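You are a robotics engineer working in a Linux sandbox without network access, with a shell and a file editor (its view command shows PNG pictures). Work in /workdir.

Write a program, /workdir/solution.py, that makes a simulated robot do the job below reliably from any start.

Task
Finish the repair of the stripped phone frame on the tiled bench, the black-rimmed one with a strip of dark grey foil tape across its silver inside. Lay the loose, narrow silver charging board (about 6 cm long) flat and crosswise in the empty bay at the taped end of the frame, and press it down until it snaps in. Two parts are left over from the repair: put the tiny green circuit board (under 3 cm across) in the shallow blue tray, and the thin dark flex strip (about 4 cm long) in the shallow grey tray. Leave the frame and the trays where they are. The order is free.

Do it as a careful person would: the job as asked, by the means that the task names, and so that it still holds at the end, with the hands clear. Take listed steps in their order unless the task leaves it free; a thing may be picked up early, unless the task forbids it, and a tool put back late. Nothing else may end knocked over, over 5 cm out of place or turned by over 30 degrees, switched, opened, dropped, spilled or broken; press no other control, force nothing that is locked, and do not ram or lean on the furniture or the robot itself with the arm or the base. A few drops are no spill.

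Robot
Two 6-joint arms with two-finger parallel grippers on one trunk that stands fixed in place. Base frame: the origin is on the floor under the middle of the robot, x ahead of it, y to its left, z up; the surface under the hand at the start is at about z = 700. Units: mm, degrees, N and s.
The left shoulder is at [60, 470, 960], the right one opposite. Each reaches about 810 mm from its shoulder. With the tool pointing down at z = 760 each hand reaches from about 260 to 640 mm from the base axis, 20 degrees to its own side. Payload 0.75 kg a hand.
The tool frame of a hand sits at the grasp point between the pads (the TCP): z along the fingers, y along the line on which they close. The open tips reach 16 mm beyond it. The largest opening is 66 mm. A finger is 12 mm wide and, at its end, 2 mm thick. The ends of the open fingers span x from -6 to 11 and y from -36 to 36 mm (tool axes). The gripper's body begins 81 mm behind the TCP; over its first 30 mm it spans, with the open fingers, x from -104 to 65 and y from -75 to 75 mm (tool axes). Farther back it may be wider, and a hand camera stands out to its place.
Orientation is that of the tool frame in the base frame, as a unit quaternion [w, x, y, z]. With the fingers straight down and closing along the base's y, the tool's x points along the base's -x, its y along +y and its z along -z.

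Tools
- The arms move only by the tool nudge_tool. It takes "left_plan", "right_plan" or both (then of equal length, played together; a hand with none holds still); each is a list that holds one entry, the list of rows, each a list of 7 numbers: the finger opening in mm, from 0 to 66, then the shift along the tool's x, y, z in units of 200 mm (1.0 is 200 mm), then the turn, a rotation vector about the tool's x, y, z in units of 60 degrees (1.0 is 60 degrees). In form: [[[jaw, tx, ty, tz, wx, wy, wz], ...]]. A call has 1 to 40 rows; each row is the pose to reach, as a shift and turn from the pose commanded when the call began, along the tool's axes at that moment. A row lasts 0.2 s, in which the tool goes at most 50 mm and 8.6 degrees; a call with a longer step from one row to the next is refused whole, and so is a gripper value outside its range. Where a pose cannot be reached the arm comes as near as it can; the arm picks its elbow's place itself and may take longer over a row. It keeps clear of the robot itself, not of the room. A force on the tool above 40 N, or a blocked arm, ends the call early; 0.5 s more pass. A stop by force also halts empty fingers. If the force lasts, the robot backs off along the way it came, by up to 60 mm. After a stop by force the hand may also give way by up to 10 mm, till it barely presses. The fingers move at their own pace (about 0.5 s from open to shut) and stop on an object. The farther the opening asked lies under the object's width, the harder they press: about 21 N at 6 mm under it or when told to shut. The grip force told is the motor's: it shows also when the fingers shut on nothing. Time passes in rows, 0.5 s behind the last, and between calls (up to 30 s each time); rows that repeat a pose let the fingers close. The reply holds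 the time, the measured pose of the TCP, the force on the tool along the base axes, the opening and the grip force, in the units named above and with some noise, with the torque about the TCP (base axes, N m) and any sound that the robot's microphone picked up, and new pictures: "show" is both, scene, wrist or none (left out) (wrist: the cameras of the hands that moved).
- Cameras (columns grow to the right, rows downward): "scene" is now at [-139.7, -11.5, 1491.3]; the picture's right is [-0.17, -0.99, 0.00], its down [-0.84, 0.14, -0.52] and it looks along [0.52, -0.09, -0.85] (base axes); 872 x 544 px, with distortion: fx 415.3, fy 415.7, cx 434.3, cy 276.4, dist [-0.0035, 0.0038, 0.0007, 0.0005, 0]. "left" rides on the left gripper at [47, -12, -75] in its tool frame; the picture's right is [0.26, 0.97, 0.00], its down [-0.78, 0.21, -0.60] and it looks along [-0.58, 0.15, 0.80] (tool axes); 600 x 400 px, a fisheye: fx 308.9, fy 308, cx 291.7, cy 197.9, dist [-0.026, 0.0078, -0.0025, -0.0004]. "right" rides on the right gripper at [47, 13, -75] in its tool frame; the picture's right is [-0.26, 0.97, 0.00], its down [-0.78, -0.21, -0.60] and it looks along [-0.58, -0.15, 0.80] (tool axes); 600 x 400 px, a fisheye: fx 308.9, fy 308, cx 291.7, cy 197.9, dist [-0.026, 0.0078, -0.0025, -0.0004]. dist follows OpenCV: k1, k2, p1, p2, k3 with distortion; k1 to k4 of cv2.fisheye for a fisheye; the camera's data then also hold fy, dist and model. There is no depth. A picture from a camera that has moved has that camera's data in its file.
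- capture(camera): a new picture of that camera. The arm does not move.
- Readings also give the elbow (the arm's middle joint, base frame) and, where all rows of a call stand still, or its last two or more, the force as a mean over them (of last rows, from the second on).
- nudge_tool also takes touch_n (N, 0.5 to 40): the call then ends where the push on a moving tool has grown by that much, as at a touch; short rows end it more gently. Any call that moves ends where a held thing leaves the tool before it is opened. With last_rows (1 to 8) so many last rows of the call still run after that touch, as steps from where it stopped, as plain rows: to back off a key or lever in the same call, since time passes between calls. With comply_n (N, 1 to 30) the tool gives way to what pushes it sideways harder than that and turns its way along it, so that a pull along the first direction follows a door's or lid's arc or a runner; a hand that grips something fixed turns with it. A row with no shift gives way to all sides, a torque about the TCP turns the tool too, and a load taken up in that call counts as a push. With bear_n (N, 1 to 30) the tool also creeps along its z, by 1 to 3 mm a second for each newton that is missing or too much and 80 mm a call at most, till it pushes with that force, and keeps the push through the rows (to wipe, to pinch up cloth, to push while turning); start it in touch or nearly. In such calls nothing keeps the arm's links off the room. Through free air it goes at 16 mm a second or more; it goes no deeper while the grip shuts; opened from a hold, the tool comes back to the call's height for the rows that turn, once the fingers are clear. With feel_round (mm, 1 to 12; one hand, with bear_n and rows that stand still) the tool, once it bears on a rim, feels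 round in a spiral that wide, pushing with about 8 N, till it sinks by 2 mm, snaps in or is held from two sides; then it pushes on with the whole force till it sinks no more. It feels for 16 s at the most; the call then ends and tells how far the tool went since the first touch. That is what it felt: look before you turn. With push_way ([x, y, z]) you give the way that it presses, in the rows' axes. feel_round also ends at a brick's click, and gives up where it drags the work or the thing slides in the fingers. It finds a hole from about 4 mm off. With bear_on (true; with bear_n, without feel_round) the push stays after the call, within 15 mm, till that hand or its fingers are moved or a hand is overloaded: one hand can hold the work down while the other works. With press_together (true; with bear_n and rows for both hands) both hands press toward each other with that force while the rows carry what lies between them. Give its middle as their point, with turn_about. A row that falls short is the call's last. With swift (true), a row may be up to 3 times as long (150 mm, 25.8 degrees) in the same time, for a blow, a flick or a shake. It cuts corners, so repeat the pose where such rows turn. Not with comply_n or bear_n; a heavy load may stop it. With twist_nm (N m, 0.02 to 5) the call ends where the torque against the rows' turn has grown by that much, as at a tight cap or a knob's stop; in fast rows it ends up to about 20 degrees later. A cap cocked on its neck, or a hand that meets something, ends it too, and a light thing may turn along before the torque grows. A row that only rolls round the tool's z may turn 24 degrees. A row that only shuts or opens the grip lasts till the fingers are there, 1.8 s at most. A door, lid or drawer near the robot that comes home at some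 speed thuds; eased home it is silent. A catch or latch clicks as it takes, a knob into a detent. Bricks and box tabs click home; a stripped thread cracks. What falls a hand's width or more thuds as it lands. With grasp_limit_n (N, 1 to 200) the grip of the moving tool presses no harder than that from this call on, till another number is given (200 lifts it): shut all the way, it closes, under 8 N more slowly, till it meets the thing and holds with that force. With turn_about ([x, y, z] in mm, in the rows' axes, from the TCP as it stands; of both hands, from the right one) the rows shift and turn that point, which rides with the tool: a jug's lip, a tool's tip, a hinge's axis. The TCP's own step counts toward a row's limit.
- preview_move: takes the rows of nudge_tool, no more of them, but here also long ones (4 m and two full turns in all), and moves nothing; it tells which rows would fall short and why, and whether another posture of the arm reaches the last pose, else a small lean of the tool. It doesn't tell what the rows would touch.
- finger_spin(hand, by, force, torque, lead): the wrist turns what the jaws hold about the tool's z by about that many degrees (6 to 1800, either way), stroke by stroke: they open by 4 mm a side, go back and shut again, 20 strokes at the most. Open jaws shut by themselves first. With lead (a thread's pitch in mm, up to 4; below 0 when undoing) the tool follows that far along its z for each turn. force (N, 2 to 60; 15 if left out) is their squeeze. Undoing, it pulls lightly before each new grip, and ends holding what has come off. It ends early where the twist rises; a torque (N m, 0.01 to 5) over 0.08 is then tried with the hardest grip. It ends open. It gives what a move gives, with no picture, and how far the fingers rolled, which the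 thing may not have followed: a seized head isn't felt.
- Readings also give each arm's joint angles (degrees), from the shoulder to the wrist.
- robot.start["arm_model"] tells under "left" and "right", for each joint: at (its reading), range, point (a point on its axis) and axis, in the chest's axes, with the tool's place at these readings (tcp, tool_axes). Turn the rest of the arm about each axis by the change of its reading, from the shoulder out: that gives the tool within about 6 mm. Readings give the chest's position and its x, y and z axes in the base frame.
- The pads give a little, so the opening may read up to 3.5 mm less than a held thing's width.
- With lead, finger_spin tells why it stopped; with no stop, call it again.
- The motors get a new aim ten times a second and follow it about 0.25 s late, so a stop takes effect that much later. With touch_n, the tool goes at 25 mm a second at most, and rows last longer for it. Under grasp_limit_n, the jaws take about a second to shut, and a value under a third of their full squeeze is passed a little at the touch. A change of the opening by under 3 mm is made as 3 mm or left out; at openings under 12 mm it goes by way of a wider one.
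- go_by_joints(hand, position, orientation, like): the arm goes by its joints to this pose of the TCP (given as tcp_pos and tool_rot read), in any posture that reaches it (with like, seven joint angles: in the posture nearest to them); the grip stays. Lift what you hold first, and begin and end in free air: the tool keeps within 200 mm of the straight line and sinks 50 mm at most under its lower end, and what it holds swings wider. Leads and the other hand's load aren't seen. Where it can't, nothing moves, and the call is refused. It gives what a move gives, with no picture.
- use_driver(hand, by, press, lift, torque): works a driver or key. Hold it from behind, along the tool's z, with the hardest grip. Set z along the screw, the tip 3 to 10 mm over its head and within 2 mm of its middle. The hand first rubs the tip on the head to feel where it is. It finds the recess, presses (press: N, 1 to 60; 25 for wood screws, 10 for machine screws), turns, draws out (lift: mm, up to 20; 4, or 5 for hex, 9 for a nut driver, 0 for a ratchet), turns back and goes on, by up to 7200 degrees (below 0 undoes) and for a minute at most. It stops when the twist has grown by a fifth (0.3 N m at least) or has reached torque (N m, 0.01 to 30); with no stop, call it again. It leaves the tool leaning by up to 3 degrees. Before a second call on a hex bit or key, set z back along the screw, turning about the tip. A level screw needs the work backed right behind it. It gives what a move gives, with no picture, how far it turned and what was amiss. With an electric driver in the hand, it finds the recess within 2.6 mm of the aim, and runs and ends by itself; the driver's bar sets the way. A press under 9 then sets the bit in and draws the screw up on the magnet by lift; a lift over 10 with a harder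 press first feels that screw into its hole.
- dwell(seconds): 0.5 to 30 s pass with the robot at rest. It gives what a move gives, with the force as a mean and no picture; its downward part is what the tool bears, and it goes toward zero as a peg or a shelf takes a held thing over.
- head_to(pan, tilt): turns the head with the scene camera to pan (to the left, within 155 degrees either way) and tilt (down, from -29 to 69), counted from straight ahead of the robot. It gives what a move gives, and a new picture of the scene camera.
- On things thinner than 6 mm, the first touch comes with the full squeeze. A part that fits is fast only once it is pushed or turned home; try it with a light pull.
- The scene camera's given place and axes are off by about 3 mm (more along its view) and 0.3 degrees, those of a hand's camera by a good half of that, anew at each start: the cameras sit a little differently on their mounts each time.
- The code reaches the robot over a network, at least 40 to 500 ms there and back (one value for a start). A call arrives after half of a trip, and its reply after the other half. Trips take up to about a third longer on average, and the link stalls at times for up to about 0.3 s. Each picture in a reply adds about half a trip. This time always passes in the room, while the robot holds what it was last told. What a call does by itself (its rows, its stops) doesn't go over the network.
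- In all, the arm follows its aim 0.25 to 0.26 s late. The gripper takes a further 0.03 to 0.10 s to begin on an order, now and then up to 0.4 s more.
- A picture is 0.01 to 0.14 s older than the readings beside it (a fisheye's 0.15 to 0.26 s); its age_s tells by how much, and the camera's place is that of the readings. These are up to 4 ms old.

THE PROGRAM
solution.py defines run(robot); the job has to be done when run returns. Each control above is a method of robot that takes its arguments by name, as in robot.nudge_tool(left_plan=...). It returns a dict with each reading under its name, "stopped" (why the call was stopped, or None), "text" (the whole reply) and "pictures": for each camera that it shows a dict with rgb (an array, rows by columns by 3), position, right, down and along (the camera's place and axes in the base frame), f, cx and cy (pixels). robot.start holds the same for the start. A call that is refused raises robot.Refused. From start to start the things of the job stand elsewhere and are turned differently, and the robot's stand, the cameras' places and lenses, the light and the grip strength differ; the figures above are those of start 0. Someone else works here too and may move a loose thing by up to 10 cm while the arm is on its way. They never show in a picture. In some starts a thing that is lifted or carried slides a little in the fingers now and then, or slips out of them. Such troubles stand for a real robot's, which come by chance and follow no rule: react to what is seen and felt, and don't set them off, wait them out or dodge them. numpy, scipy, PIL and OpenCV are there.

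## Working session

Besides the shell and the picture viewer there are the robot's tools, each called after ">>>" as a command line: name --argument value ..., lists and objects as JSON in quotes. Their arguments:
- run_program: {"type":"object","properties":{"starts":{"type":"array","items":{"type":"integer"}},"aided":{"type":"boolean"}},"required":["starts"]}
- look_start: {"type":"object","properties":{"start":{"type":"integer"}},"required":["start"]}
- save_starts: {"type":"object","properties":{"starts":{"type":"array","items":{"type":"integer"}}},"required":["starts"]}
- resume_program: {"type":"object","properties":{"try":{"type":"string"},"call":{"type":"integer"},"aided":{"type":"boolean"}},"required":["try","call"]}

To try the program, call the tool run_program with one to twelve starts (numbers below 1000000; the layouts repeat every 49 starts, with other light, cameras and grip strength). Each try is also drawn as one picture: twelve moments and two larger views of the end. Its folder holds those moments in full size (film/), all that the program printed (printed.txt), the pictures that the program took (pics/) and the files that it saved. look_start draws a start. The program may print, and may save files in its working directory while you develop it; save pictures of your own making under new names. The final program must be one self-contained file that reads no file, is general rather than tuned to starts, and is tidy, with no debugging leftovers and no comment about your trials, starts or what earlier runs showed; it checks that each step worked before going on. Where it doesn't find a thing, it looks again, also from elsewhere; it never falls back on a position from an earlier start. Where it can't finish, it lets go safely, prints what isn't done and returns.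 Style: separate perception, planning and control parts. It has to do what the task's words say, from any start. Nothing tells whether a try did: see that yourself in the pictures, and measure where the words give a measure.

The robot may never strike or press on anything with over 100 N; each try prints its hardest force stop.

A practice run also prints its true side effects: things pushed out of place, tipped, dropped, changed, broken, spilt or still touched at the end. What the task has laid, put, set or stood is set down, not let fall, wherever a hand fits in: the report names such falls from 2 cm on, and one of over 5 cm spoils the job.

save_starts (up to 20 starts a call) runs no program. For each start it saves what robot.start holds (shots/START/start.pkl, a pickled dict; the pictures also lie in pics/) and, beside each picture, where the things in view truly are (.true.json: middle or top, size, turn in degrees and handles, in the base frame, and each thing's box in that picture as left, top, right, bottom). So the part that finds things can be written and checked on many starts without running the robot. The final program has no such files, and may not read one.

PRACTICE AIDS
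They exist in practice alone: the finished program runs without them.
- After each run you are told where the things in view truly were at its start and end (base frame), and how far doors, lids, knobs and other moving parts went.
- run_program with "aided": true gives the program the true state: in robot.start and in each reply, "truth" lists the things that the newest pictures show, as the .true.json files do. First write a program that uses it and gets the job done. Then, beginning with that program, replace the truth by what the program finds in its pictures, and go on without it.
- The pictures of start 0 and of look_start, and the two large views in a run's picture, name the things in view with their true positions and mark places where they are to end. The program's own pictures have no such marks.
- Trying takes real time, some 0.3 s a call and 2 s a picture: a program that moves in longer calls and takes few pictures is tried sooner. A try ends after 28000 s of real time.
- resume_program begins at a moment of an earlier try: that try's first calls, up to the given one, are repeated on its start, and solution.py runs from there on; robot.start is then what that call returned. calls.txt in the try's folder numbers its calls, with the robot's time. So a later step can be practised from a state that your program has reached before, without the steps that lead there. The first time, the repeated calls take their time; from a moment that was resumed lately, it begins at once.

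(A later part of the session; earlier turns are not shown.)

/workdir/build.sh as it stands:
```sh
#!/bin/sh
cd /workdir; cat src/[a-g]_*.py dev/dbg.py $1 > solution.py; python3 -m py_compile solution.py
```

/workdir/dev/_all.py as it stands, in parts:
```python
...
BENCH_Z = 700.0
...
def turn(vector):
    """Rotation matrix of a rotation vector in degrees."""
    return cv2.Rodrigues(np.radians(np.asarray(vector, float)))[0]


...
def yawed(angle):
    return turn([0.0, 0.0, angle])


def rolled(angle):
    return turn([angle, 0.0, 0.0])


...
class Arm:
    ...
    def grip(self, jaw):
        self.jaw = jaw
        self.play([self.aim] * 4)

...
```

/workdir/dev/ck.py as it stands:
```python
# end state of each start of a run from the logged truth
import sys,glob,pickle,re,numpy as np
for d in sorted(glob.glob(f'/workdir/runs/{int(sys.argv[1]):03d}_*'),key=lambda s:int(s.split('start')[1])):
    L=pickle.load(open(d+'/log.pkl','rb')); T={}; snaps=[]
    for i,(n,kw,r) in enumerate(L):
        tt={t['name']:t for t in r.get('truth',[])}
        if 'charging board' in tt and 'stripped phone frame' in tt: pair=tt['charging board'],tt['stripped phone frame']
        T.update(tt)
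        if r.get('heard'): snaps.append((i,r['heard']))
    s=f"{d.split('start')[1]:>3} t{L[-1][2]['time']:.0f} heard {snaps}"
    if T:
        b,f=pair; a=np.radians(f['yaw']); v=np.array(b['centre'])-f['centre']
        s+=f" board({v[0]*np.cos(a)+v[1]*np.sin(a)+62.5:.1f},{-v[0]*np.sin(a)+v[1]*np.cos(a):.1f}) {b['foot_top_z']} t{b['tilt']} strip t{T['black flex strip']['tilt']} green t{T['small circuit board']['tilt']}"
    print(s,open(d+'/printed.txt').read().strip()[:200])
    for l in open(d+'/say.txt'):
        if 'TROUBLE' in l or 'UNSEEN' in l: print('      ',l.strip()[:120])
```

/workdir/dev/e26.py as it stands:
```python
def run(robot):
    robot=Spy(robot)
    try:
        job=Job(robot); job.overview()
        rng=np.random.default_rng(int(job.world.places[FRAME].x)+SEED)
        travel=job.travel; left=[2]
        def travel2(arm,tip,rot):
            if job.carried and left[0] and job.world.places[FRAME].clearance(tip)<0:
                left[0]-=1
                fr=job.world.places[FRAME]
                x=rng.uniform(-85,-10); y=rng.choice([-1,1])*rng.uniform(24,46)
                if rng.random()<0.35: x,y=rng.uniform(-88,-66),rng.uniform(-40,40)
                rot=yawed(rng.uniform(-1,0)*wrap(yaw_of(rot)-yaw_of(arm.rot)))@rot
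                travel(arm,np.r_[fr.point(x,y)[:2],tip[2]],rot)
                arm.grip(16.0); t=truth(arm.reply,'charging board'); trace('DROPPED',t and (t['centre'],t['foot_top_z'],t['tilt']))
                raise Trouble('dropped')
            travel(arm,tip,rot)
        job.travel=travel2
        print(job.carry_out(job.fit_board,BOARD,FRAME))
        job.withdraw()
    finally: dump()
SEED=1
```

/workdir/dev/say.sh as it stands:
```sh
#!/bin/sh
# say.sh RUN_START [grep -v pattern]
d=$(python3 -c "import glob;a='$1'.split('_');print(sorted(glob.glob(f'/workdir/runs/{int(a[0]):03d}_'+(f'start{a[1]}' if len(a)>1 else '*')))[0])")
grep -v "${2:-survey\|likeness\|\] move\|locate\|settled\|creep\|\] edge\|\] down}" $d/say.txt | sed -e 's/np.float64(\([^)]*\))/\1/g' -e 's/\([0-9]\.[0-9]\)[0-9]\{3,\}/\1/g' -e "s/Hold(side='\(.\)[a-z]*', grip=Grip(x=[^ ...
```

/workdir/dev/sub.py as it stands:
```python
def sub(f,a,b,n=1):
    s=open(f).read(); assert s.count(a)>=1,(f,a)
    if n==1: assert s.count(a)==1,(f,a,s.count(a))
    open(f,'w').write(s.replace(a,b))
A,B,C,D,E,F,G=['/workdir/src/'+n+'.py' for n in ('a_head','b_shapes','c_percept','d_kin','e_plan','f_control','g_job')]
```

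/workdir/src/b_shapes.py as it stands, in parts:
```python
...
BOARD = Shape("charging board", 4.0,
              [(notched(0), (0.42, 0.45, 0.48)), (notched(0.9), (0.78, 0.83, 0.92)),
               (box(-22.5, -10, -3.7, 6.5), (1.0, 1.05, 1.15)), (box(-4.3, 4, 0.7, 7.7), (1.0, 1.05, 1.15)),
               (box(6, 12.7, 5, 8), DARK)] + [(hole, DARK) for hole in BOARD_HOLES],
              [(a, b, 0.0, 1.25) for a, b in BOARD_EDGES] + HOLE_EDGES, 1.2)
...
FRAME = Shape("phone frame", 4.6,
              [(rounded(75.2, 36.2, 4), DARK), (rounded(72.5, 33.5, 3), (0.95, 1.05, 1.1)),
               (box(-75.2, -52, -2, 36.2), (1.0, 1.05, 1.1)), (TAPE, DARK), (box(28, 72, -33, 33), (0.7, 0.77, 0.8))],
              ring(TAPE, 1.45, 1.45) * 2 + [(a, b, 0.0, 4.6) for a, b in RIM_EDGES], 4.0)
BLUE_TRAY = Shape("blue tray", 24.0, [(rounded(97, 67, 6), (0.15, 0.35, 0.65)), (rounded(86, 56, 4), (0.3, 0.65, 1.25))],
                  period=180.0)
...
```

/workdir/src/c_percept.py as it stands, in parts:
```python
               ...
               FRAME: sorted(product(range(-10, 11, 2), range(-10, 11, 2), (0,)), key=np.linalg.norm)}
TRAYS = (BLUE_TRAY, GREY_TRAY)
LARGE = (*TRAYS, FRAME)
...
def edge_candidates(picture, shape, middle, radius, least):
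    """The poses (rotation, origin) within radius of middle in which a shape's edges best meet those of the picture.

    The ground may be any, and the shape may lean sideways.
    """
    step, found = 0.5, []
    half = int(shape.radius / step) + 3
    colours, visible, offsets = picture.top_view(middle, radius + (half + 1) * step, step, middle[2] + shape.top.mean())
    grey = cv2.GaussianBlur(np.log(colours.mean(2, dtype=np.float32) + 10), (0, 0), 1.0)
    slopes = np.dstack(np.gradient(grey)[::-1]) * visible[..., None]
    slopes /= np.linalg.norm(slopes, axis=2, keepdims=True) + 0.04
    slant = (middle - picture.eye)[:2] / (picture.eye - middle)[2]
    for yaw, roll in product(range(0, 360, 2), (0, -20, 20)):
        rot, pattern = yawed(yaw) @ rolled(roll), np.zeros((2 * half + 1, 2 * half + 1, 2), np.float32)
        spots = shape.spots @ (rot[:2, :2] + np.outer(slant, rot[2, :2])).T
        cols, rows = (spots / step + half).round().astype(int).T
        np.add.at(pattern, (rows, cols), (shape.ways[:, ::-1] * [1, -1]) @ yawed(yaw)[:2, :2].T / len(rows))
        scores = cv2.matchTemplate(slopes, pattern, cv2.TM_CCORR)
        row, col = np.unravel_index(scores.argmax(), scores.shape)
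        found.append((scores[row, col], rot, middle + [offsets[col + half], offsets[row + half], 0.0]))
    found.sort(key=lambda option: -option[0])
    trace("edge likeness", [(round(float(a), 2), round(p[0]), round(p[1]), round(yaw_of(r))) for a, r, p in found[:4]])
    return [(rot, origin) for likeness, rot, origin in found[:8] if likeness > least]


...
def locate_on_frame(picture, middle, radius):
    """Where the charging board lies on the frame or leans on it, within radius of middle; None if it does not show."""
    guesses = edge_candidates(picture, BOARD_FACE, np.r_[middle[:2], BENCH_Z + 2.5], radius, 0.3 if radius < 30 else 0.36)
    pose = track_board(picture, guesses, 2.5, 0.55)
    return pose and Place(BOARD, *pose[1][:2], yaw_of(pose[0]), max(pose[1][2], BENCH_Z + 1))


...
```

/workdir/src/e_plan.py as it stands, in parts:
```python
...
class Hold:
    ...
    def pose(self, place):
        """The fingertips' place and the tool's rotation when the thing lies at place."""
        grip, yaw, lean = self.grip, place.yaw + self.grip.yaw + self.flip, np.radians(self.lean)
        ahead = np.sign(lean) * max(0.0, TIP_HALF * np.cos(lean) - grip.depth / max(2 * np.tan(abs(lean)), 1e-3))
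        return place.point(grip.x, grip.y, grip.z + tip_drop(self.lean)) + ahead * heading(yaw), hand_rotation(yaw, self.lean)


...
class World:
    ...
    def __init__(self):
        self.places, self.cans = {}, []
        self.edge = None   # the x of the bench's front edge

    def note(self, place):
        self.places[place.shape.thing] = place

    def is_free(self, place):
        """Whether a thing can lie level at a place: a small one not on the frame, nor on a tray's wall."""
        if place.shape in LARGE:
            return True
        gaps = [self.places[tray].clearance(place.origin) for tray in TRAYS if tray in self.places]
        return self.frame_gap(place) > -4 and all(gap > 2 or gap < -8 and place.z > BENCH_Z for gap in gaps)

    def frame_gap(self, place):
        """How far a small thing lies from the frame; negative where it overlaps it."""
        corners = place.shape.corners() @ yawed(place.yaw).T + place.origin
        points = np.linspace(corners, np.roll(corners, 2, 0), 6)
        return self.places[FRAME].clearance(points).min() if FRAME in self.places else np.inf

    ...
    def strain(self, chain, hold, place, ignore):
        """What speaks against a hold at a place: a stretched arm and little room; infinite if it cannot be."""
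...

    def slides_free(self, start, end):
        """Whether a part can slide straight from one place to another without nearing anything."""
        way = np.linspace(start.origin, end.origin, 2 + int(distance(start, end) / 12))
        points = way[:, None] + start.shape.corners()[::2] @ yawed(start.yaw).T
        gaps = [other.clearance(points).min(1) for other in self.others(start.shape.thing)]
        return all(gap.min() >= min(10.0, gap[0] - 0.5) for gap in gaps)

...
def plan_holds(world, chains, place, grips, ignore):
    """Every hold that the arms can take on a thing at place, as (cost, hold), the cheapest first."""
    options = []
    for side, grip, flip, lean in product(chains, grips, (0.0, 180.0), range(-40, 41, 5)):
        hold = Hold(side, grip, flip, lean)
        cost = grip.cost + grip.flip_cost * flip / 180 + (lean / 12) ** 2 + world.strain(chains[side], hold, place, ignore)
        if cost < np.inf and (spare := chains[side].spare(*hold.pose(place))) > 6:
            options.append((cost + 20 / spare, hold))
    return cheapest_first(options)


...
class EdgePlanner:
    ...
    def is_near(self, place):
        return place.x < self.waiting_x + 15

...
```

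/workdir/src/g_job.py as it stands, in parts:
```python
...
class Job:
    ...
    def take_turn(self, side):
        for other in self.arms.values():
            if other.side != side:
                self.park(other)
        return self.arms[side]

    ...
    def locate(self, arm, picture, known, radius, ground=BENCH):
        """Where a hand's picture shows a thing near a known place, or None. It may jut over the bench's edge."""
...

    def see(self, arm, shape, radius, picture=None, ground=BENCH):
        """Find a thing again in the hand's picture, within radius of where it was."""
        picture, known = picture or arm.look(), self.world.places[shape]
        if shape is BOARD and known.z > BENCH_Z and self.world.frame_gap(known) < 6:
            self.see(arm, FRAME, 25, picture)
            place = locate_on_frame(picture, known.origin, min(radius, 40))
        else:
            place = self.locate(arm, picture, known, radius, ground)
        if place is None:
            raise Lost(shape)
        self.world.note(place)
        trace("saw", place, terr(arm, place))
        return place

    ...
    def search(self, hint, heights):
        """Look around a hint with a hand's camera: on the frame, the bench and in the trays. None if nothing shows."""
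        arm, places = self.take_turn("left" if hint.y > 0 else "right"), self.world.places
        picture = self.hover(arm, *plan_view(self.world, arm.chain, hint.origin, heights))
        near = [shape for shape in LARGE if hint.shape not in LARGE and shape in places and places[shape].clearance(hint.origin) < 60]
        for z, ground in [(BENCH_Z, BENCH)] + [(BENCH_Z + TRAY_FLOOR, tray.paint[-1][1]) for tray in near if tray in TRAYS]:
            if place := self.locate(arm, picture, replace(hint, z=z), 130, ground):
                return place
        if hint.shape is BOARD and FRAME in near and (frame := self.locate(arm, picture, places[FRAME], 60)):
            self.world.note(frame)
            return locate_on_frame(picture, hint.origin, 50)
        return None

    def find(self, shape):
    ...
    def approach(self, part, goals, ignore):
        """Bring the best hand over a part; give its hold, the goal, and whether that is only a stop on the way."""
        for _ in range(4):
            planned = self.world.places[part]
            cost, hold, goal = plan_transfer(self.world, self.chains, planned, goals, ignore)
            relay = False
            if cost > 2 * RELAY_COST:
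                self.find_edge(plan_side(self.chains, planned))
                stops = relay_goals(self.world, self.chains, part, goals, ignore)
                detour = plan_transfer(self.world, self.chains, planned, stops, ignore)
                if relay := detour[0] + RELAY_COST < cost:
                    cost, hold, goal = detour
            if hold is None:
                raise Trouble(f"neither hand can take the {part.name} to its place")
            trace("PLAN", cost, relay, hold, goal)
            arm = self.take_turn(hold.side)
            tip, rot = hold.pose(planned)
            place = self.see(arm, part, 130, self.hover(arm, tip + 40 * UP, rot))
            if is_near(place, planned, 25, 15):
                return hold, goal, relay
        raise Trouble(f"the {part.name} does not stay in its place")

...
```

>>> run_program --starts '[28,20,24,17,9,12]' --aided true

```text
start 28: the program ran to its end; ended at 366 s after 125 calls; force stops 0; side effects: none; picture: runs/045_start28/film.png
truly, at the start (base frame, mm): stripped phone frame middle [447.0, -27.0, 703.0], turned -15.0 degrees; small circuit board middle [295.0, 151.0, 701.0], turned -134.0 degrees; board tray top [477.0, 180.0, 702.0], turned 86.0 degrees; black flex strip middle [446.0, -137.0, 701.0], turned 161.0 degrees; scrap tray top [479.0, -278.0, 702.0], turned 1.0 degrees; charging board middle [370.0, 80.0, 702.0], turned -90.0 degrees; blue board tray middle [477.0, 180.0, 712.0], turned 86.0 degrees; foil tape tail middle [415.0, 2.0, 702.0], turned to 0.2 degrees (shut 0.0, open 100.0); foil tape tail middle [411.0, -14.0, 702.0], turned to -0.2 degrees (shut 0.0, open 100.0); grey scrap tray middle [479.0, -278.0, 712.0], turned 1.0 degrees;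 foil tape strip middle [406.0, -33.0, 702.0], turned -15.0 degrees; empty red can middle [566.0, 404.0, 768.0], turned -132.0 degrees; white backlight panel middle [667.0, 276.0, 713.0], turned -128.0 degrees; small ivory phone shell middle [679.0, 251.0, 709.0], turned -95.0 degrees; black phone back cover middle [709.0, 217.0, 702.0], turned -52.0 degrees; half-peeled display middle [692.0, 304.0, 712.0], turned -122.0 degrees
truly, at the end (base frame, mm): stripped phone frame middle [445.0, -28.0, 703.0], turned -14.0 degrees; small circuit board middle [295.0, 151.0, 701.0], turned -134.0 degrees; board tray top [477.0, 180.0, 702.0], turned 86.0 degrees; black flex strip middle [446.0, -137.0, 701.0], turned 161.0 degrees; scrap tray top [479.0, -278.0, 702.0], turned 1.0 degrees; grey scrap tray middle [479.0, -278.0, 712.0], turned 1.0 degrees; blue board tray middle [477.0, 180.0, 712.0], turned 86.0 degrees; empty red can middle [566.0, 404.0, 768.0], turned -132.0 degrees; foil tape strip middle [404.0, -35.0, 702.0], turned -14.0 degrees; charging board middle [384.0, -13.0, 704.0], turned -14.0 degrees; far board catch middle [392.0, 18.0, 703.0], slid to -0.0 (shut 0.0, open 1.0); foil tape tail middle [409.0, -15.0, 702.0], turned to -0.2 degrees (shut 0.0, open 100.0); gold phone back cover middle [809.0, -268.0, 961.0], turned -147.0 degrees; foil tape tail middle [413.0, 0.0, 702.0], turned to 0.2 degrees (shut 0.0, open 100.0); white backlight panel middle [667.0, 276.0, 713.0], turned -128.0 degrees
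truly, parts that move: foil tape tail turns from 0 (shut) to 100 (open) degrees: 0.2 at the start, 0.2 to 0.2 on the way, 0.2 at the end; foil tape tail turns from 0 (shut) to 100 (open) degrees: -0.2 at the start, -0.2 to -0.2 on the way, -0.2 at the end; far board catch slides from 0 (shut) to 1 (open) mm: -0 at the start, -0 to 0.2 on the way, -0 at the end; near board catch slides from 0 (shut) to 1 (open) mm: -0 at the start, -0 to 0.9 on the way, -0 at the end; foil tape tail turns from 0 (shut) to 100 (open) degrees: -0.2 at the start, -0.2 to -0.2 on the way, -0.2 at the end; foil tape tail turns from 0 (shut) to 100 (open) degrees: -0.2 at the start, -0.2 to -0.2 on the way, -0.2 at the end; foil tape tail turns from 0 (shut) to 100 (open) degrees: 0.2 at the start, 0.2 to 0.2 on the way, 0.2 at the end; foil tape tail turns from 0 (shut) to 100 (open) degrees: 0.2 at the start, 0.2 to 0.2 on the way, 0.2 at the end
None

start 20: the program ran to its end; ended at 610 s after 167 calls; force stops 0; side effects: none; picture: runs/045_start20/film.png
truly, at the start (base frame, mm): stripped phone frame middle [482.0, -67.0, 703.0], turned -29.0 degrees; small circuit board middle [366.0, 178.0, 701.0], turned 122.0 degrees; board tray top [487.0, 183.0, 702.0], turned -93.0 degrees; black flex strip middle [333.0, -238.0, 701.0], turned 67.0 degrees; scrap tray top [471.0, -360.0, 702.0], turned 109.0 degrees; charging board middle [370.0, 80.0, 702.0], turned -90.0 degrees; grey scrap tray middle [471.0, -360.0, 712.0], turned 109.0 degrees; blue board tray middle [487.0, 183.0, 712.0], turned -93.0 degrees; foil tape tail middle [458.0, -31.0, 702.0], turned to 0.2 degrees (shut 0.0, open 100.0); foil tape tail middle [451.0, -45.0, 702.0], turned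 to -0.2 degrees (shut 0.0, open 100.0); foil tape strip middle [441.0, -63.0, 702.0], turned -29.0 degrees; gold phone back cover middle [809.0, -268.0, 961.0], turned -147.0 degrees; dark phone frame middle [821.0, -292.0, 955.0], turned -152.0 degrees; narrow charger lead tip middle [593.0, -493.0, 703.0], turned 179.0 degrees; wide charger lead tip middle [659.0, -468.0, 703.0], turned 135.0 degrees; empty red can middle [566.0, 404.0, 768.0], turned -132.0 degrees
truly, at the end (base frame, mm): stripped phone frame middle [481.0, -67.0, 703.0], turned -29.0 degrees; small circuit board middle [366.0, 178.0, 701.0], turned 122.0 degrees; board tray top [487.0, 183.0, 702.0], turned -93.0 degrees; black flex strip middle [333.0, -238.0, 701.0], turned 67.0 degrees; scrap tray top [471.0, -360.0, 702.0], turned 109.0 degrees; empty red can middle [566.0, 404.0, 768.0], turned -132.0 degrees; blue board tray middle [487.0, 183.0, 712.0], turned -93.0 degrees; grey scrap tray middle [471.0, -360.0, 712.0], turned 109.0 degrees; near board catch middle [411.0, -65.0, 703.0], slid to -0.0 (shut 0.0, open 1.0); foil tape strip middle [440.0, -63.0, 702.0], turned -29.0 degrees; foil tape tail middle [450.0, -45.0, 702.0], turned to -0.0 degrees (shut 0.0, open 100.0); foil tape tail middle [458.0, -31.0, 702.0], turned to -0.0 degrees (shut 0.0, open 100.0); white backlight panel middle [667.0, 276.0, 713.0], turned -128.0 degrees; gold phone back cover middle [809.0, -268.0, 961.0], turned -147.0 degrees; charging board middle [426.0, -7.0, 703.0], turned -43.0 degrees; far board catch middle [442.0, -9.0, 703.0], slid to -0.0 (shut 0.0, open 1.0)
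truly, parts that move: foil tape tail turns from 0 (shut) to 100 (open) degrees: 0.2 at the start, -0 to 0.2 on the way, -0 at the end; foil tape tail turns from 0 (shut) to 100 (open) degrees: -0.2 at the start, -0.2 to -0.2 on the way, -0.2 at the end; far board catch slides from 0 (shut) to 1 (open) mm: -0 at the start, -0 to -0 on the way, -0 at the end; near board catch slides from 0 (shut) to 1 (open) mm: -0 at the start, -0 to -0 on the way, -0 at the end; foil tape tail turns from 0 (shut) to 100 (open) degrees: 0 at the start, -0.1 to 0 on the way, -0 at the end; curved tweezers arm turns from 0 (shut) to 4 (open) degrees: -0 at the start, -0 to -0 on the way, -0 at the end
the charging board is not where it was

start 24: the program ran to its end; ended at 633 s after 150 calls; force stops 0; side effects: none; picture: runs/045_start24/film.png
truly, at the start (base frame, mm): stripped phone frame middle [520.0, -75.0, 703.0], turned 38.0 degrees; small circuit board middle [413.0, 120.0, 701.0], turned 104.0 degrees; board tray top [536.0, 160.0, 702.0], turned 79.0 degrees; black flex strip middle [378.0, -249.0, 701.0], turned -35.0 degrees; scrap tray top [555.0, -319.0, 702.0], turned 154.0 degrees; grey scrap tray middle [555.0, -319.0, 712.0], turned 154.0 degrees; foil tape strip middle [500.0, -111.0, 702.0], turned 38.0 degrees; foil tape tail middle [487.0, -95.0, 702.0], turned to -0.2 degrees (shut 0.0, open 100.0); foil tape tail middle [478.0, -82.0, 702.0], turned to 0.2 degrees (shut 0.0, open 100.0); charging board middle [420.0, 80.0, 702.0], turned -90.0 degrees; blue board tray middle [536.0, 160.0, 712.0], turned 79.0 degrees; wide charger lead tip middle [709.0, -468.0, 703.0], turned 135.0 degrees; steel alcohol dish middle [482.0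, -652.0, 716.0], turned -90.0 degrees
truly, at the end (base frame, mm): stripped phone frame middle [520.0, -75.0, 703.0], turned 38.0 degrees; small circuit board middle [413.0, 120.0, 701.0], turned 104.0 degrees; board tray top [536.0, 160.0, 702.0], turned 79.0 degrees; black flex strip middle [378.0, -249.0, 701.0], turned -35.0 degrees; scrap tray top [555.0, -319.0, 702.0], turned 154.0 degrees; grey scrap tray middle [555.0, -319.0, 712.0], turned 154.0 degrees; blue board tray middle [536.0, 160.0, 712.0], turned 79.0 degrees; charging board middle [501.0, -109.0, 706.0], turned 51.0 degrees; empty red can middle [616.0, 404.0, 768.0], turned -132.0 degrees; foil tape strip middle [500.0, -111.0, 702.0], turned 38.0 degrees; foil tape tail middle [487.0, -95.0, 702.0], turned to -0.2 degrees (shut 0.0, open 100.0); foil tape tail middle [478.0, -82.0, 702.0], turned to 0.2 degrees (shut 0.0, open 100.0)
truly, parts that move: foil tape tail turns from 0 (shut) to 100 (open) degrees: -0.2 at the start, -0.2 to -0.2 on the way, -0.2 at the end; foil tape tail turns from 0 (shut) to 100 (open) degrees: 0.2 at the start, 0.2 to 0.2 on the way, 0.2 at the end; curved tweezers arm turns from 0 (shut) to 4 (open) degrees: -0 at the start, -0 to -0 on the way, -0 at the end; near board catch slides from 0 (shut) to 1 (open) mm: -0 at the start, -0 to -0 on the way, -0 at the end; far board catch slides from 0 (shut) to 1 (open) mm: -0 at the start, -0 to -0 on the way, -0 at the end
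the phone frame is not where it was

start 17: the program ran to its end; ended at 293 s after 99 calls; force stops 0; side effects: none; picture: runs/045_start17/film.png
truly, at the start (base frame, mm): stripped phone frame middle [381.0, -132.0, 703.0], turned 69.0 degrees; small circuit board middle [302.0, 67.0, 701.0], turned 31.0 degrees; board tray top [499.0, 102.0, 702.0], turned -86.0 degrees; black flex strip middle [272.0, -223.0, 701.0], turned -119.0 degrees; scrap tray top [451.0, -376.0, 702.0], turned -166.0 degrees; grey scrap tray middle [451.0, -376.0, 712.0], turned -166.0 degrees; charging board middle [370.0, 30.0, 702.0], turned -90.0 degrees; blue board tray middle [499.0, 102.0, 712.0], turned -86.0 degrees; near board catch middle [388.0, -202.0, 703.0], slid to -0.0 (shut 0.0, open 1.0); foil tape strip middle [382.0, -173.0, 702.0], turned 69.0 degrees; foil tape tail middle [363.0, -166.0, 702.0], turned to -0.2 degrees (shut 0.0, open 100.0); far board catch middle [329.0, -179.0, 703.0], slid to -0.0 (shut 0.0, open 1.0); foil tape tail middle [349.0, -160.0, 702.0], turned to 0.2 degrees (shut 0.0, open 100.0); narrow charger lead tip middle [593.0, -543.0, 703.0], turned 179.0 degrees; empty red can middle [566.0, 354.0, 768.0], turned -132.0 degrees; wide charger lead tip middle [659.0, -518.0, 703.0], turned 135.0 degrees
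truly, at the end (base frame, mm): stripped phone frame middle [380.0, -135.0, 703.0], turned 68.0 degrees; small circuit board middle [302.0, 67.0, 701.0], turned 31.0 degrees; board tray top [499.0, 102.0, 702.0], turned -86.0 degrees; black flex strip middle [272.0, -223.0, 701.0], turned -119.0 degrees; scrap tray top [451.0, -376.0, 702.0], turned -166.0 degrees; near board catch middle [386.0, -205.0, 703.0], slid to -0.0 (shut 0.0, open 1.0); charging board middle [357.0, -193.0, 704.0], turned 69.0 degrees; empty red can middle [566.0, 354.0, 768.0], turned -132.0 degrees; foil tape strip middle [381.0, -177.0, 702.0], turned 68.0 degrees; far board catch middle [327.0, -182.0, 703.0], slid to -0.0 (shut 0.0, open 1.0); foil tape tail middle [362.0, -169.0, 702.0], turned to -0.2 degrees (shut 0.0, open 100.0); foil tape tail middle [347.0, -163.0, 702.0], turned to 0.2 degrees (shut 0.0, open 100.0); grey scrap tray middle [451.0, -376.0, 712.0], turned -166.0 degrees; blue board tray middle [499.0, 102.0, 712.0], turned -86.0 degrees; gold phone back cover middle [809.0, -318.0, 961.0], turned -147.0 degrees
truly, parts that move: near board catch slides from 0 (shut) to 1 (open) mm: -0 at the start, -0 to 0.6 on the way, -0 at the end; foil tape tail turns from 0 (shut) to 100 (open) degrees: -0.2 at the start, -0.2 to -0.2 on the way, -0.2 at the end; far board catch slides from 0 (shut) to 1 (open) mm: -0 at the start, -0 to 0.9 on the way, -0 at the end; foil tape tail turns from 0 (shut) to 100 (open) degrees: 0.2 at the start, 0.2 to 0.2 on the way, 0.2 at the end; foil tape tail turns from 0 (shut) to 100 (open) degrees: -0.2 at the start, -0.2 to -0.2 on the way, -0.2 at the end; foil tape tail turns from 0 (shut) to 100 (open) degrees: 0.2 at the start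, 0.2 to 0.2 on the way, 0.2 at the end; foil tape tail turns from 0 (shut) to 100 (open) degrees: -0.2 at the start, -0.2 to -0.2 on the way, -0.2 at the end; foil tape tail turns from 0 (shut) to 100 (open) degrees: 0.2 at the start, 0.2 to 0.2 on the way, 0.2 at the end
None

start 9: the program ran to its end; ended at 328 s after 112 calls; force stops 0; side effects: none; picture: runs/045_start9/film.png
truly, at the start (base frame, mm): stripped phone frame middle [414.0, -119.0, 703.0], turned -32.0 degrees; small circuit board middle [335.0, 137.0, 701.0], turned -81.0 degrees; board tray top [480.0, 112.0, 702.0], turned 97.0 degrees; black flex strip middle [295.0, -322.0, 701.0], turned -153.0 degrees; scrap tray top [438.0, -385.0, 702.0], turned 14.0 degrees; blue board tray middle [480.0, 112.0, 712.0], turned 97.0 degrees; charging board middle [370.0, 30.0, 702.0], turned -90.0 degrees; grey scrap tray middle [438.0, -385.0, 712.0], turned 14.0 degrees; foil tape tail middle [392.0, -82.0, 702.0], turned to 0.2 degrees (shut 0.0, open 100.0); foil tape tail middle [384.0, -96.0, 702.0], turned to -0.2 degrees (shut 0.0, open 100.0); foil tape strip middle [373.0, -113.0, 702.0], turned -32.0 degrees; empty red can middle [566.0, 354.0, 768.0], turned -132.0 degrees; white backlight panel middle [667.0, 226.0, 713.0], turned -128.0 degrees; small ivory phone shell middle [679.0, 201.0, 709.0], turned -95.0 degrees; black phone back cover middle [709.0, 167.0, 702.0], turned -52.0 degrees; half-peeled display middle [692.0, 254.0, 712.0], turned -122.0 degrees
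truly, at the end (base frame, mm): stripped phone frame middle [413.0, -121.0, 703.0], turned -32.0 degrees; small circuit board middle [335.0, 137.0, 701.0], turned -81.0 degrees; board tray top [480.0, 112.0, 702.0], turned 97.0 degrees; black flex strip middle [295.0, -322.0, 701.0], turned -153.0 degrees; scrap tray top [438.0, -385.0, 702.0], turned 14.0 degrees; empty red can middle [566.0, 354.0, 768.0], turned -132.0 degrees; grey scrap tray middle [438.0, -385.0, 712.0], turned 14.0 degrees; foil tape strip middle [372.0, -114.0, 702.0], turned -32.0 degrees; foil tape tail middle [383.0, -98.0, 702.0], turned to -0.2 degrees (shut 0.0, open 100.0); charging board middle [360.0, -88.0, 704.0], turned -33.0 degrees; blue board tray middle [480.0, 112.0, 712.0], turned 97.0 degrees; foil tape tail middle [391.0, -84.0, 702.0], turned to 0.2 degrees (shut 0.0, open 100.0); gold phone back cover middle [809.0, -318.0, 961.0], turned -147.0 degrees; white backlight panel middle [667.0, 226.0, 713.0], turned -128.0 degrees
truly, parts that move: foil tape tail turns from 0 (shut) to 100 (open) degrees: 0.2 at the start, 0.2 to 0.2 on the way, 0.2 at the end; foil tape tail turns from 0 (shut) to 100 (open) degrees: -0.2 at the start, -0.2 to -0.2 on the way, -0.2 at the end; far board catch slides from 0 (shut) to 1 (open) mm: -0 at the start, -0 to -0 on the way, -0 at the end; near board catch slides from 0 (shut) to 1 (open) mm: -0 at the start, -0 to -0 on the way, -0 at the end; foil tape tail turns from 0 (shut) to 100 (open) degrees: -0.2 at the start, -0.2 to -0.2 on the way, -0.2 at the end; foil tape tail turns from 0 (shut) to 100 (open) degrees: 0.2 at the start, 0.2 to 0.2 on the way, 0.2 at the end; foil tape tail turns from 0 (shut) to 100 (open) degrees: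 -0.2 at the start, -0.2 to -0.2 on the way, -0.2 at the end; foil tape tail turns from 0 (shut) to 100 (open) degrees: -0.2 at the start, -0.2 to -0.2 on the way, -0.2 at the end
None

start 12: the program ran to its end; ended at 458 s after 113 calls; force stops 0; side effects: none; picture: runs/045_start12/film.png
truly, at the start (base frame, mm): stripped phone frame middle [497.0, -127.0, 703.0], turned -43.0 degrees; small circuit board middle [372.0, 161.0, 701.0], turned 61.0 degrees; board tray top [550.0, 120.0, 702.0], turned -90.0 degrees; black flex strip middle [317.0, -293.0, 701.0], turned -85.0 degrees; scrap tray top [484.0, -334.0, 702.0], turned -78.0 degrees; grey scrap tray middle [484.0, -334.0, 712.0], turned -78.0 degrees; foil tape strip middle [458.0, -113.0, 702.0], turned -43.0 degrees; foil tape tail middle [472.0, -98.0, 702.0], turned to -0.2 degrees (shut 0.0, open 100.0); foil tape tail middle [483.0, -87.0, 702.0], turned to 0.2 degrees (shut 0.0, open 100.0); charging board middle [420.0, 30.0, 702.0], turned -90.0 degrees; blue board tray middle [550.0, 120.0, 712.0], turned -90.0 degrees; narrow charger lead tip middle [643.0, -543.0, 703.0], turned 179.0 degrees; gold phone back cover middle [859.0, -318.0, 961.0], turned -147.0 degrees; dark phone frame middle [871.0, -342.0, 955.0], turned -152.0 degrees; wide charger lead tip middle [709.0, -518.0, 703.0], turned 135.0 degrees; empty red can middle [616.0, 354.0, 768.0], turned -132.0 degrees
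truly, at the end (base frame, mm): stripped phone frame middle [497.0, -127.0, 703.0], turned -43.0 degrees; small circuit board middle [372.0, 161.0, 701.0], turned 61.0 degrees; board tray top [550.0, 120.0, 702.0], turned -90.0 degrees; black flex strip middle [317.0, -293.0, 701.0], turned -85.0 degrees; scrap tray top [484.0, -334.0, 702.0], turned -78.0 degrees; grey scrap tray middle [484.0, -334.0, 712.0], turned -78.0 degrees; empty red can middle [616.0, 354.0, 768.0], turned -132.0 degrees; charging board middle [419.0, -93.0, 705.0], turned -29.0 degrees; foil tape strip middle [458.0, -112.0, 702.0], turned -43.0 degrees; foil tape tail middle [472.0, -98.0, 702.0], turned to -0.2 degrees (shut 0.0, open 100.0); foil tape tail middle [483.0, -86.0, 702.0], turned to 0.2 degrees (shut 0.0, open 100.0); blue board tray middle [550.0, 120.0, 712.0], turned -90.0 degrees
truly, parts that move: foil tape tail turns from 0 (shut) to 100 (open) degrees: -0.2 at the start, -0.2 to -0.2 on the way, -0.2 at the end; foil tape tail turns from 0 (shut) to 100 (open) degrees: 0.2 at the start, 0.2 to 0.2 on the way, 0.2 at the end; far board catch slides from 0 (shut) to 1 (open) mm: -0 at the start, -0 to -0 on the way, -0 at the end; near board catch slides from 0 (shut) to 1 (open) mm: -0 at the start, -0 to -0 on the way, -0 at the end; foil tape tail turns from 0 (shut) to 100 (open) degrees: 0.2 at the start, 0.2 to 0.2 on the way, 0.2 at the end; foil tape tail turns from 0 (shut) to 100 (open) degrees: -0.2 at the start, -0.2 to -0.2 on the way, -0.2 at the end
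the charging board is not where it was
```

```bash
cd /workdir/dev; python3 ck.py 045 | cut -c1-150; for s in 20 12; do echo == $s; ./say.sh 45_$s 'survey\|\] likeness\|\] move\|settled\|creep\|\] down\|lower\|pinch\|\] locate\|inspect' | awk '/DROPPED/{n++} n>=1' | sed -e 's/charging board//g; s/(array(\[[^]]*\]),//' | cut -c1-120 | head -48; done
```

```text
  9 t328 heard [(106, 'snap')] board(0.1,-0.1) [702.0, 706.0] t0 strip t0 green t0 None
       [28] TROUBLE Trouble('dropped')
       [56] TROUBLE Trouble('dropped')
 12 t458 heard [] board(-17.7,-28.3) [700.0, 710.0] t26 strip t0 green t0 the charging board is not where it was
       [36] TROUBLE Trouble('dropped')
       [48] TROUBLE Lost('the charging board is not where it was')
       [56] TROUBLE Lost('the charging board is not where it was')
       [64] TROUBLE Lost('the charging board is not where it was')
       [70] TROUBLE Lost('the charging board is not where it was')
       [95] TROUBLE Trouble('dropped')
       [105] TROUBLE Lost('the charging board is not where it was')
       [112] TROUBLE Lost('the charging board is not where it was')
 17 t293 heard [(93, 'snap')] board(0.1,-0.4) [702.0, 706.0] t0 strip t0 green t0 None
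       [31] TROUBLE Trouble('dropped')
       [55] TROUBLE Trouble('dropped')
 20 t610 heard [] board(-14.7,25.8) [700.0, 706.0] t8 strip t0 green t0 the charging board is not where it was
       [34] TROUBLE Trouble('dropped')
       [66] TROUBLE Trouble('dropped')
       [86] TROUBLE Lost('the charging board is not where it was')
       [101] TROUBLE Lost('the charging board is not where it was')
       [117] TROUBLE Lost('the charging board is not where it was')
       [133] TROUBLE Lost('the charging board is not where it was')
       [149] TROUBLE Lost('the charging board is not where it was')
       [165] TROUBLE Lost('the charging board is not where it was')
 24 t633 heard [] board(26.6,-15.1) [702.0, 710.0] t4 strip t0 green t0 the phone frame is not where it was
       [57] TROUBLE Trouble('dropped')
       [77] TROUBLE Lost('the phone frame is not where it was')
       [87] TROUBLE Lost('the phone frame is not where it was')
       [101] TROUBLE Lost('the phone frame is not where it was')
       [111] TROUBLE Lost('the phone frame is not where it was')
       [123] TROUBLE Lost('the phone frame is not where it was')
       [137] TROUBLE Lost('the phone frame is not where it was')
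       [149] TROUBLE Lost('the phone frame is not where it was')
 28 t366 heard [(117, 'snap')] board(-0.3,-0.2) [702.0, 706.0] t0 strip t0 green t0 None
       [27] TROUBLE Trouble('dropped')
       [64] TROUBLE Trouble('dropped')
== 20
[34] DROPPED ([445.0, -75.0, 706.0], [701.0, 711.0], 6)
[34] TROUBLE Trouble('dropped')
[42] edge likeness [(0.63, 445, -69, 18), (0.6, 445, -69, 18), (0.53, 444, -69, 18), (0.49, 445, -69, 20)]
[42] track  1.0, 0.7)
[44] edge likeness [(0.63, 444, -69, 18), (0.59, 444, -68, 18), (0.56, 444, -69, 18), (0.48, 444, -69, 20)]
[44] track  1.0, 0.7)
[44] found (443.3,-69.0,19.0) ['err(-1.7,6.0,-3)', 'err(-1.7,6.0,-3)']
[47] edge 0.93 240.71 0.92 243.57 3.2
[47] PLAN 11.44 False r g90.0 w8.2, flip=0.0, lean=-5) (426.2,-29.9,419.1)
[50] saw phone frame(479.0,-58.8,332.2) err(-3.0,8.2,1)
[50] edge likeness [(0.73, 442, -67, 22), (0.71, 442, -67, 22), (0.7, 442, -67, 20), (0.68, 442, -67, 20)]
[50] track  1.0, 0.8)
[50] saw (442.8,-68.0,22.4) err(-2.2,7.0,0)
[52] saw phone frame(479.1,-59.1,332.2) err(-2.9,7.9,1)
[52] edge likeness [(0.73, 443, -68, 22), (0.73, 443, -67, 20), (0.67, 443, -67, 22), (0.66, 443, -67, 20)]
[52] track  1.0, 0.8)
[52] saw (442.9,-68.3,22.2) err(-2.1,6.7,0)
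[54] saw phone frame(479.0,-59.1,332.4) err(-3.0,7.9,1)
[54] edge likeness [(0.59, 442, -68, 22), (0.58, 442, -68, 20), (0.54, 442, -68, 22), (0.52, 442, -67, 20)]
[54] track  0.8, 0.7)
[54] saw (442.8,-68.4,22.6) err(-2.2,6.6,1)
[56] saw phone frame(478.9,-59.0,332.4) err(-3.1,8.0,1)
[56] edge likeness [(0.58, 442, -67, 20), (0.56, 442, -68, 22), (0.53, 442, -67, 22), (0.52, 442, -67, 20)]
[56] track  0.8, 0.7)
[56] saw (442.5,-68.1,22.1) err(-2.5,6.9,0)
[62] grip 8.0 12.4 T(444.0,-76.0,706.0,y22,t6)
[63] grip 8.0 12.7 T(444.0,-76.0,717.0,y22,t6)
[64] track  0.8, 0.8)
[64] roll -0.87
[66] DROPPED ([426.0, -7.0, 703.0], [700.0, 706.0], 8)
[66] TROUBLE Trouble('dropped')
[75] edge likeness [(0.47, 429, -31, 60), (0.43, 430, -32, 62), (0.42, 429, -31, 58), (0.41, 425, -6, 48)]
[75] track  1.0, 0.7)
[80] found (421.6,0.8,47.2) ['err(-4.4,7.8,0)', 'err(-4.4,7.8,0)']
[80] PLAN 8.23 False l g90.0 w8.2, flip=0.0, lean=-25) (426.6,-36.8,422.0)
[86] TROUBLE Lost('the  is not where it was')
[90] edge likeness [(0.49, 429, -32, 60), (0.44, 425, -5, 48), (0.44, 429, -31, 58), (0.43, 430, -32, 62)]
[90] track  1.0, 0.7)
[95] found (421.0,1.2,47.4) ['err(-5.0,8.2,0)', 'err(-5.0,8.2,0)']
[95] PLAN 8.2 False l g90.0 w8.2, flip=0.0, lean=-25) (426.3,-37.1,421.9)
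[101] TROUBLE Lost('the  is not where it was')
[105] edge likeness [(0.51, 429, -32, 60), (0.48, 430, -32, 62), (0.45, 429, -32, 58), (0.43, 430, -32, 60)]
[105] track  1.0, 0.6)
[111] found (420.6,1.9,47.4) ['err(-5.4,8.9,0)', 'err(-5.4,8.9,0)']
[111] PLAN 8.18 False l g90.0 w8.2, flip=0.0, lean=-25) (426.2,-37.0,422.0)
[117] TROUBLE Lost('the  is not where it was')
[121] edge likeness [(0.47, 429, -32, 60), (0.43, 425, -6, 48), (0.42, 425, -5, 48), (0.41, 425, -6, 46)]
[121] track  1.0, 0.6)
== 12
[36] DROPPED ([506.0, -100.0, 707.0], [702.0, 712.0], 6)
[36] TROUBLE Trouble('dropped')
[42] edge likeness [(0.54, 508, -98, 36), (0.53, 508, -98, 38), (0.53, 506, -100, 38), (0.52, 508, -98, 38)]
[42] track  1.0, 0.8)
[44] edge likeness [(0.55, 506, -98, 38), (0.53, 509, -97, 36), (0.51, 506, -99, 36), (0.51, 506, -99, 38)]
[44] track  1.0, 0.6)
[44] found (507.9,-97.5,36.8) ['err(87.9,-127.5,37)', 'err(1.9,2.5,-1)']
[44] PLAN 14.0 False r g0.0 w7.0, flip=0.0, lean=15) (450.2,-84.1,406.8)
[46] saw phone frame(497.2,-128.8,316.2) err(0.2,-1.8,-1)
[46] edge likeness [(0.59, 511, -98, 36), (0.58, 511, -98, 36), (0.51, 508, -100, 38), (0.46, 507, -101, 36)]
[46] track  1.0, 0.5)
[46] saw (510.3,-98.9,36.2) err(4.3,1.1,-2)
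[48] saw phone frame(496.9,-128.4,316.4) err(-0.1,-1.4,-1)
[48] edge likeness [(0.6, 511, -97, 36), (0.55, 508, -100, 36), (0.54, 508, -99, 38), (0.5, 507, -100, 38)]
[48] track  1.0, 0.5)
[48] TROUBLE Lost('the  is not where it was')
[50] edge likeness [(0.56, 508, -98, 38), (0.53, 506, -99, 38), (0.52, 508, -98, 36), (0.52, 508, -98, 38)]
[50] track  1.0, 0.7)
[52] edge likeness [(0.55, 509, -97, 38), (0.54, 505, -99, 38), (0.52, 508, -97, 36), (0.5, 509, -97, 36)]
[52] track  1.0, 0.7)
[52] found (506.3,-98.8,37.0) ['err(86.3,-128.8,37)', 'err(0.3,1.2,-1)']
[52] PLAN 13.96 False r g0.0 w7.0, flip=0.0, lean=15) (450.2,-84.2,406.9)
[54] saw phone frame(497.0,-129.1,316.2) err(-0.0,-2.1,-1)
[54] edge likeness [(0.6, 510, -99, 36), (0.58, 510, -99, 36), (0.54, 508, -100, 38), (0.46, 507, -101, 38)]
[54] track  1.0, 0.6)
[54] saw (509.4,-99.6,36.5) err(3.4,0.4,-1)
[56] saw phone frame(497.4,-128.5,316.5) err(0.4,-1.5,-1)
[56] edge likeness [(0.59, 511, -98, 36), (0.55, 511, -98, 36), (0.52, 508, -100, 38), (0.48, 507, -100, 38)]
[56] track  1.0, 0.5)
[56] TROUBLE Lost('the  is not where it was')
[58] edge likeness [(0.55, 508, -98, 38), (0.53, 508, -98, 38), (0.53, 508, -98, 36), (0.51, 508, -99, 38)]
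[58] track  1.0, 0.7)
[60] edge likeness [(0.54, 509, -97, 38), (0.53, 508, -97, 36), (0.52, 508, -97, 38), (0.51, 506, -99, 36)]
[60] track  1.0, 0.6)
[60] found (507.9,-97.7,37.1) ['err(87.9,-127.7,37)', 'err(1.9,2.3,-1)']
[60] PLAN 14.0 False r g0.0 w7.0, flip=0.0, lean=15) (450.3,-84.4,407.0)
[62] saw phone frame(497.1,-128.8,316.3) err(0.1,-1.8,-1)
[62] edge likeness [(0.58, 510, -98, 36), (0.57, 510, -98, 36), (0.52, 507, -100, 38), (0.47, 506, -101, 38)]
[62] track  1.0, 0.6)
[62] saw (510.1,-98.9,36.4) err(4.1,1.1,-2)
[64] saw phone frame(496.8,-128.4,316.3) err(-0.2,-1.4,-1)
[64] edge likeness [(0.57, 511, -97, 36), (0.53, 511, -98, 36), (0.51, 507, -100, 38), (0.5, 508, -99, 38)]
[64] track  1.0, 0.5)
[64] TROUBLE Lost('the  is not where it was')
[66] edge likeness [(0.58, 508, -98, 38), (0.56, 506, -99, 38), (0.53, 508, -98, 38), (0.48, 508, -98, 36)]
[66] track  1.0, 0.8)
[68] edge likeness [(0.54, 509, -97, 38), (0.54, 509, -97, 38), (0.5, 509, -97, 36), (0.5, 505, -100, 38)]
[68] track  1.0, 0.8)
```

```bash
cd /workdir/dev; python3 - <<'E'
from sub import *
sub(C,'''    for yaw, roll in product(range(0, 360, 2), (0, -20, 20)):
        rot, pattern = yawed(yaw) @ rolled(roll), np.zeros((2 * half + 1, 2 * half + 1, 2), np.float32)''','''    for yaw, tilt in product(range(0, 360, 2), TILTS):
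        rot, pattern = yawed(yaw) @ turn(tilt), np.zeros((2 * half + 1, 2 * half + 1, 2), np.float32)''')
sub(C,"    The ground may be any, and the shape may lean sideways.\n","    The ground may be any, and the shape may lean on something.\n")
sub(C,"TRAYS = (BLUE_TRAY","TILTS = ((0, 0, 0), (-20, 0, 0), (20, 0, 0), (0, -8, 0), (0, 8, 0))   # of a board that lies on the frame's rim\nTRAYS = (BLUE_TRAY")
sub(E,"return self.frame_gap(place) > -4 and all(","return self.frame_gap(place) > (1 if place.shape is BOARD else -4) and all(")
sub(G,'''        if shape is BOARD and known.z > BENCH_Z and self.world.frame_gap(known) < 6:
            self.see(arm, FRAME, 25, picture)
            place = locate_on_frame(picture, known.origin, min(radius, 40))
        else:
            place = self.locate(arm, picture, known, radius, ground)
''','''        by_frame = shape is BOARD and self.world.frame_gap(known) < 8
        place = None if by_frame and known.z > BENCH_Z else self.locate(arm, picture, known, radius, ground)
        if place is None and by_frame:
            place = self.locate_by_frame(arm, picture, known, min(radius, 40))
''')
sub(G,'''    def see(self,''','''    def locate_by_frame(self, arm, picture, known, radius):
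        """Where a hand's picture shows the charging board on the frame or leaning on it, or None."""
        with suppress(Lost):   # the board may hide too much of it
            self.see(arm, FRAME, 25, picture)
        return locate_on_frame(picture, known.origin, radius)

    def see(self,''')
sub(G,'''        if hint.shape is BOARD and FRAME in near and (frame := self.locate(arm, picture, places[FRAME], 60)):
            self.world.note(frame)
            return locate_on_frame(picture, hint.origin, 50)
        return None
''','''        return self.locate_by_frame(arm, picture, hint, 50) if hint.shape is BOARD and FRAME in near else None
''')
E
sed -n '/def plan_holds/,/^def plan_transfer/p' ../src/e_plan.py >/dev/null; ./say.sh 45_12 'survey\|\] likeness\|\] move\|settled\|creep\|\] down\|lower\|pinch\|\] locate\|inspect' | awk '/DROPPED/{n++} n>=2' | sed -e 's/charging board//g; s/(array(\[[^]]*\]),//' | cut -c1-120 | head -20; ./say.sh 45_24 'survey\|likeness\|\] move\|settled\|creep\|\] down\|lower\|pinch\|inspect' | awk '/DROPPED/{n++} n>=1' | sed -e 's/charging board//g; s/(array(\[[^]]*\]),//' | cut -c1-120 | head -24
```

```text
[95] DROPPED ([419.0, -93.0, 705.0], [700.0, 710.0], 26)
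[95] TROUBLE Trouble('dropped')
[101] edge likeness [(0.43, 418, -92, 60), (0.38, 418, -92, 62), (0.38, 434, -128, 138), (0.37, 418, -91, 62)]
[101] track  1.0, 0.7)
[103] edge likeness [(0.45, 418, -92, 60), (0.43, 418, -92, 62), (0.42, 418, -92, 62), (0.39, 452, -93, 48)]
[103] track  1.0, 0.6)
[103] found (419.3,-91.9,61.1) ['err(-0.7,-121.9,61)', 'err(0.3,1.1,0)']
[103] PLAN 3.65 False r g90.0 w8.2, flip=0.0, lean=0) (450.1,-83.3,407.0)
[105] saw phone frame(496.0,-125.5,316.9) err(-1.0,1.5,-0)
[105] edge likeness [(0.36, 417, -91, 60), (0.35, 419, -92, 56), (0.32, 416, -90, 60), (0.32, 419, -92, -122)]
[105] track  1.0, 0.4)
[105] TROUBLE Lost('the  is not where it was')
[110] edge likeness [(0.44, 418, -93, 62), (0.43, 418, -92, 60), (0.42, 418, -92, 62), (0.41, 418, -93, 62)]
[110] track  1.0, 0.6)
[110] found (419.3,-92.1,60.7) ['err(-0.7,-122.1,61)', 'err(0.3,0.9,-0)']
[110] PLAN 3.64 False r g90.0 w8.2, flip=0.0, lean=0) (450.1,-83.5,407.0)
[112] saw phone frame(495.4,-126.1,316.8) err(-1.6,0.9,-0)
[112] edge likeness [(0.33, 417, -92, 60), (0.31, 418, -93, -122), (0.31, 447, -112, -134), (0.3, 460, -86, 44)]
[112] track None
[112] TROUBLE Lost('the  is not where it was')
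[57] DROPPED ([501.0, -109.0, 706.0], [702.0, 710.0], 4)
[57] TROUBLE Trouble('dropped')
[64] locate 0 (506.9,-113.1,174.5) like 0.38 seen 1.0 matched 0.24 [ 2.06 0.98 -0.59] [2.55 1.69 1.27]
[64] locate 0 phone frame(520.0,-78.5,37.2) like 0.51 seen 0.93 matched 0.64 [-0.42 -1.23 -2.38] [0.56 0.4 0.3 ]
[66] locate 0 (470.5,-106.4,-9.6) like 0.38 seen 1.0 matched 0.17 [-0.27 1.37 -1.4 ] [3.03 1.84 1.73]
[66] locate 0 phone frame(520.8,-79.7,36.8) like 0.54 seen 1.0 matched 0.69 [-0.63 -1.28 -2.5 ] [0.51 0.31 0.28]
[66] track  1.0, 0.6)
[68] locate 0 (507.0,-34.3,217.2) like 0.44 seen 0.41 matched 0.65 [-0.67 -1.3 -2.5 ] [1.56 0.65 0.65]
[68] locate 0 phone frame(520.3,-78.3,37.1) like 0.48 seen 0.86 matched 0.66 [-0.94 -1.61 -2.51] [0.37 0.32 0.22]
[70] locate 0 (521.5,-84.7,14.9) like 0.38 seen 1.0 matched 0.14 [ 1.04 -0.54 -3.32] [2.27 1.23 0.9 ]
[70] locate 0 phone frame(520.2,-78.5,37.1) like 0.54 seen 1.0 matched 0.74 [-0.8 -1.32 -2.34] [0.39 0.34 0.27]
[70] track  1.0, 0.7)
[72] locate 0 (523.5,-22.0,217.2) like 0.4 seen 0.64 matched 0.48 [-0.34 -1.08 -2.48] [1.23 0.52 0.52]
[72] locate 0 phone frame(520.2,-78.4,37.1) like 0.51 seen 0.87 matched 0.73 [-0.72 -1.54 -2.43] [0.38 0.31 0.2 ]
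[72] track  1.0, 0.7)
[72] found (500.5,-112.9,141.9) ['err(131.5,-121.9,-37)', 'err(-0.5,-3.9,1)']
[72] PLAN 8.23 False r g90.0 w8.2, flip=0.0, lean=-30) (470.5,-116.3,127.1)
[75] locate 0 phone frame(525.1,-79.2,36.8) like 0.46 seen 0.81 matched 0.69 [-0.43 -1.54 -2.15] [0.57 0.7 0.65]
[75] saw phone frame(525.1,-79.2,36.8) err(5.1,-4.2,-1)
[75] track  1.0, 0.7)
[75] saw (505.7,-113.5,140.7) err(4.7,-4.5,-0)
[77] locate 0 phone frame(524.4,-79.3,36.8) like 0.4 seen 0.74 matched 0.64 [-0.61 -1.3 -1.73] [0.33 0.37 0.41]
[77] TROUBLE Lost('the phone frame is not where it was')
[80] locate 0 phone frame(520.2,-78.7,37.3) like 0.55 seen 1.0 matched 0.71 [-0.67 -1.64 -2.5 ] [0.4 0.38 0.3 ]
```

```bash
cd /workdir/dev; python3 - <<'E'
from sub import *
sub(E,'''        self.edge = None   # the x of the bench's front edge
''','''        self.edge = None   # the x of the bench's front edge
        self.tried = []    # the holds that were tried, each with the place of its thing
''')
sub(E,'''    def slides_free(''','''    def distrust(self, hold, place):
        """What speaks against a hold because one like it has been tried on a thing that still lies there."""
        return sum(7.0 * np.exp(-abs(hold.lean - other.lean) / 25) for other, there in self.tried
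                   if other == replace(hold, lean=other.lean) and is_near(place, there, 12, 12))

    def slides_free(''')
sub(E,'''        cost = grip.cost + grip.flip_cost * flip / 180 + (lean / 12) ** 2 + world.strain(chains[side], hold, place, ignore)
''','''        cost = grip.cost + grip.flip_cost * flip / 180 + (lean / 12) ** 2 + world.distrust(hold, place)
        cost += world.strain(chains[side], hold, place, ignore)
''')
sub(G,'''            arm = self.take_turn(hold.side)
            tip, rot = hold.pose(planned)
''','''            self.world.tried.append((hold, planned))
            arm = self.take_turn(hold.side)
            tip, rot = hold.pose(planned)
''')
E
cd ..; ./build.sh dev/e26.py
```

```text
(no output)
```

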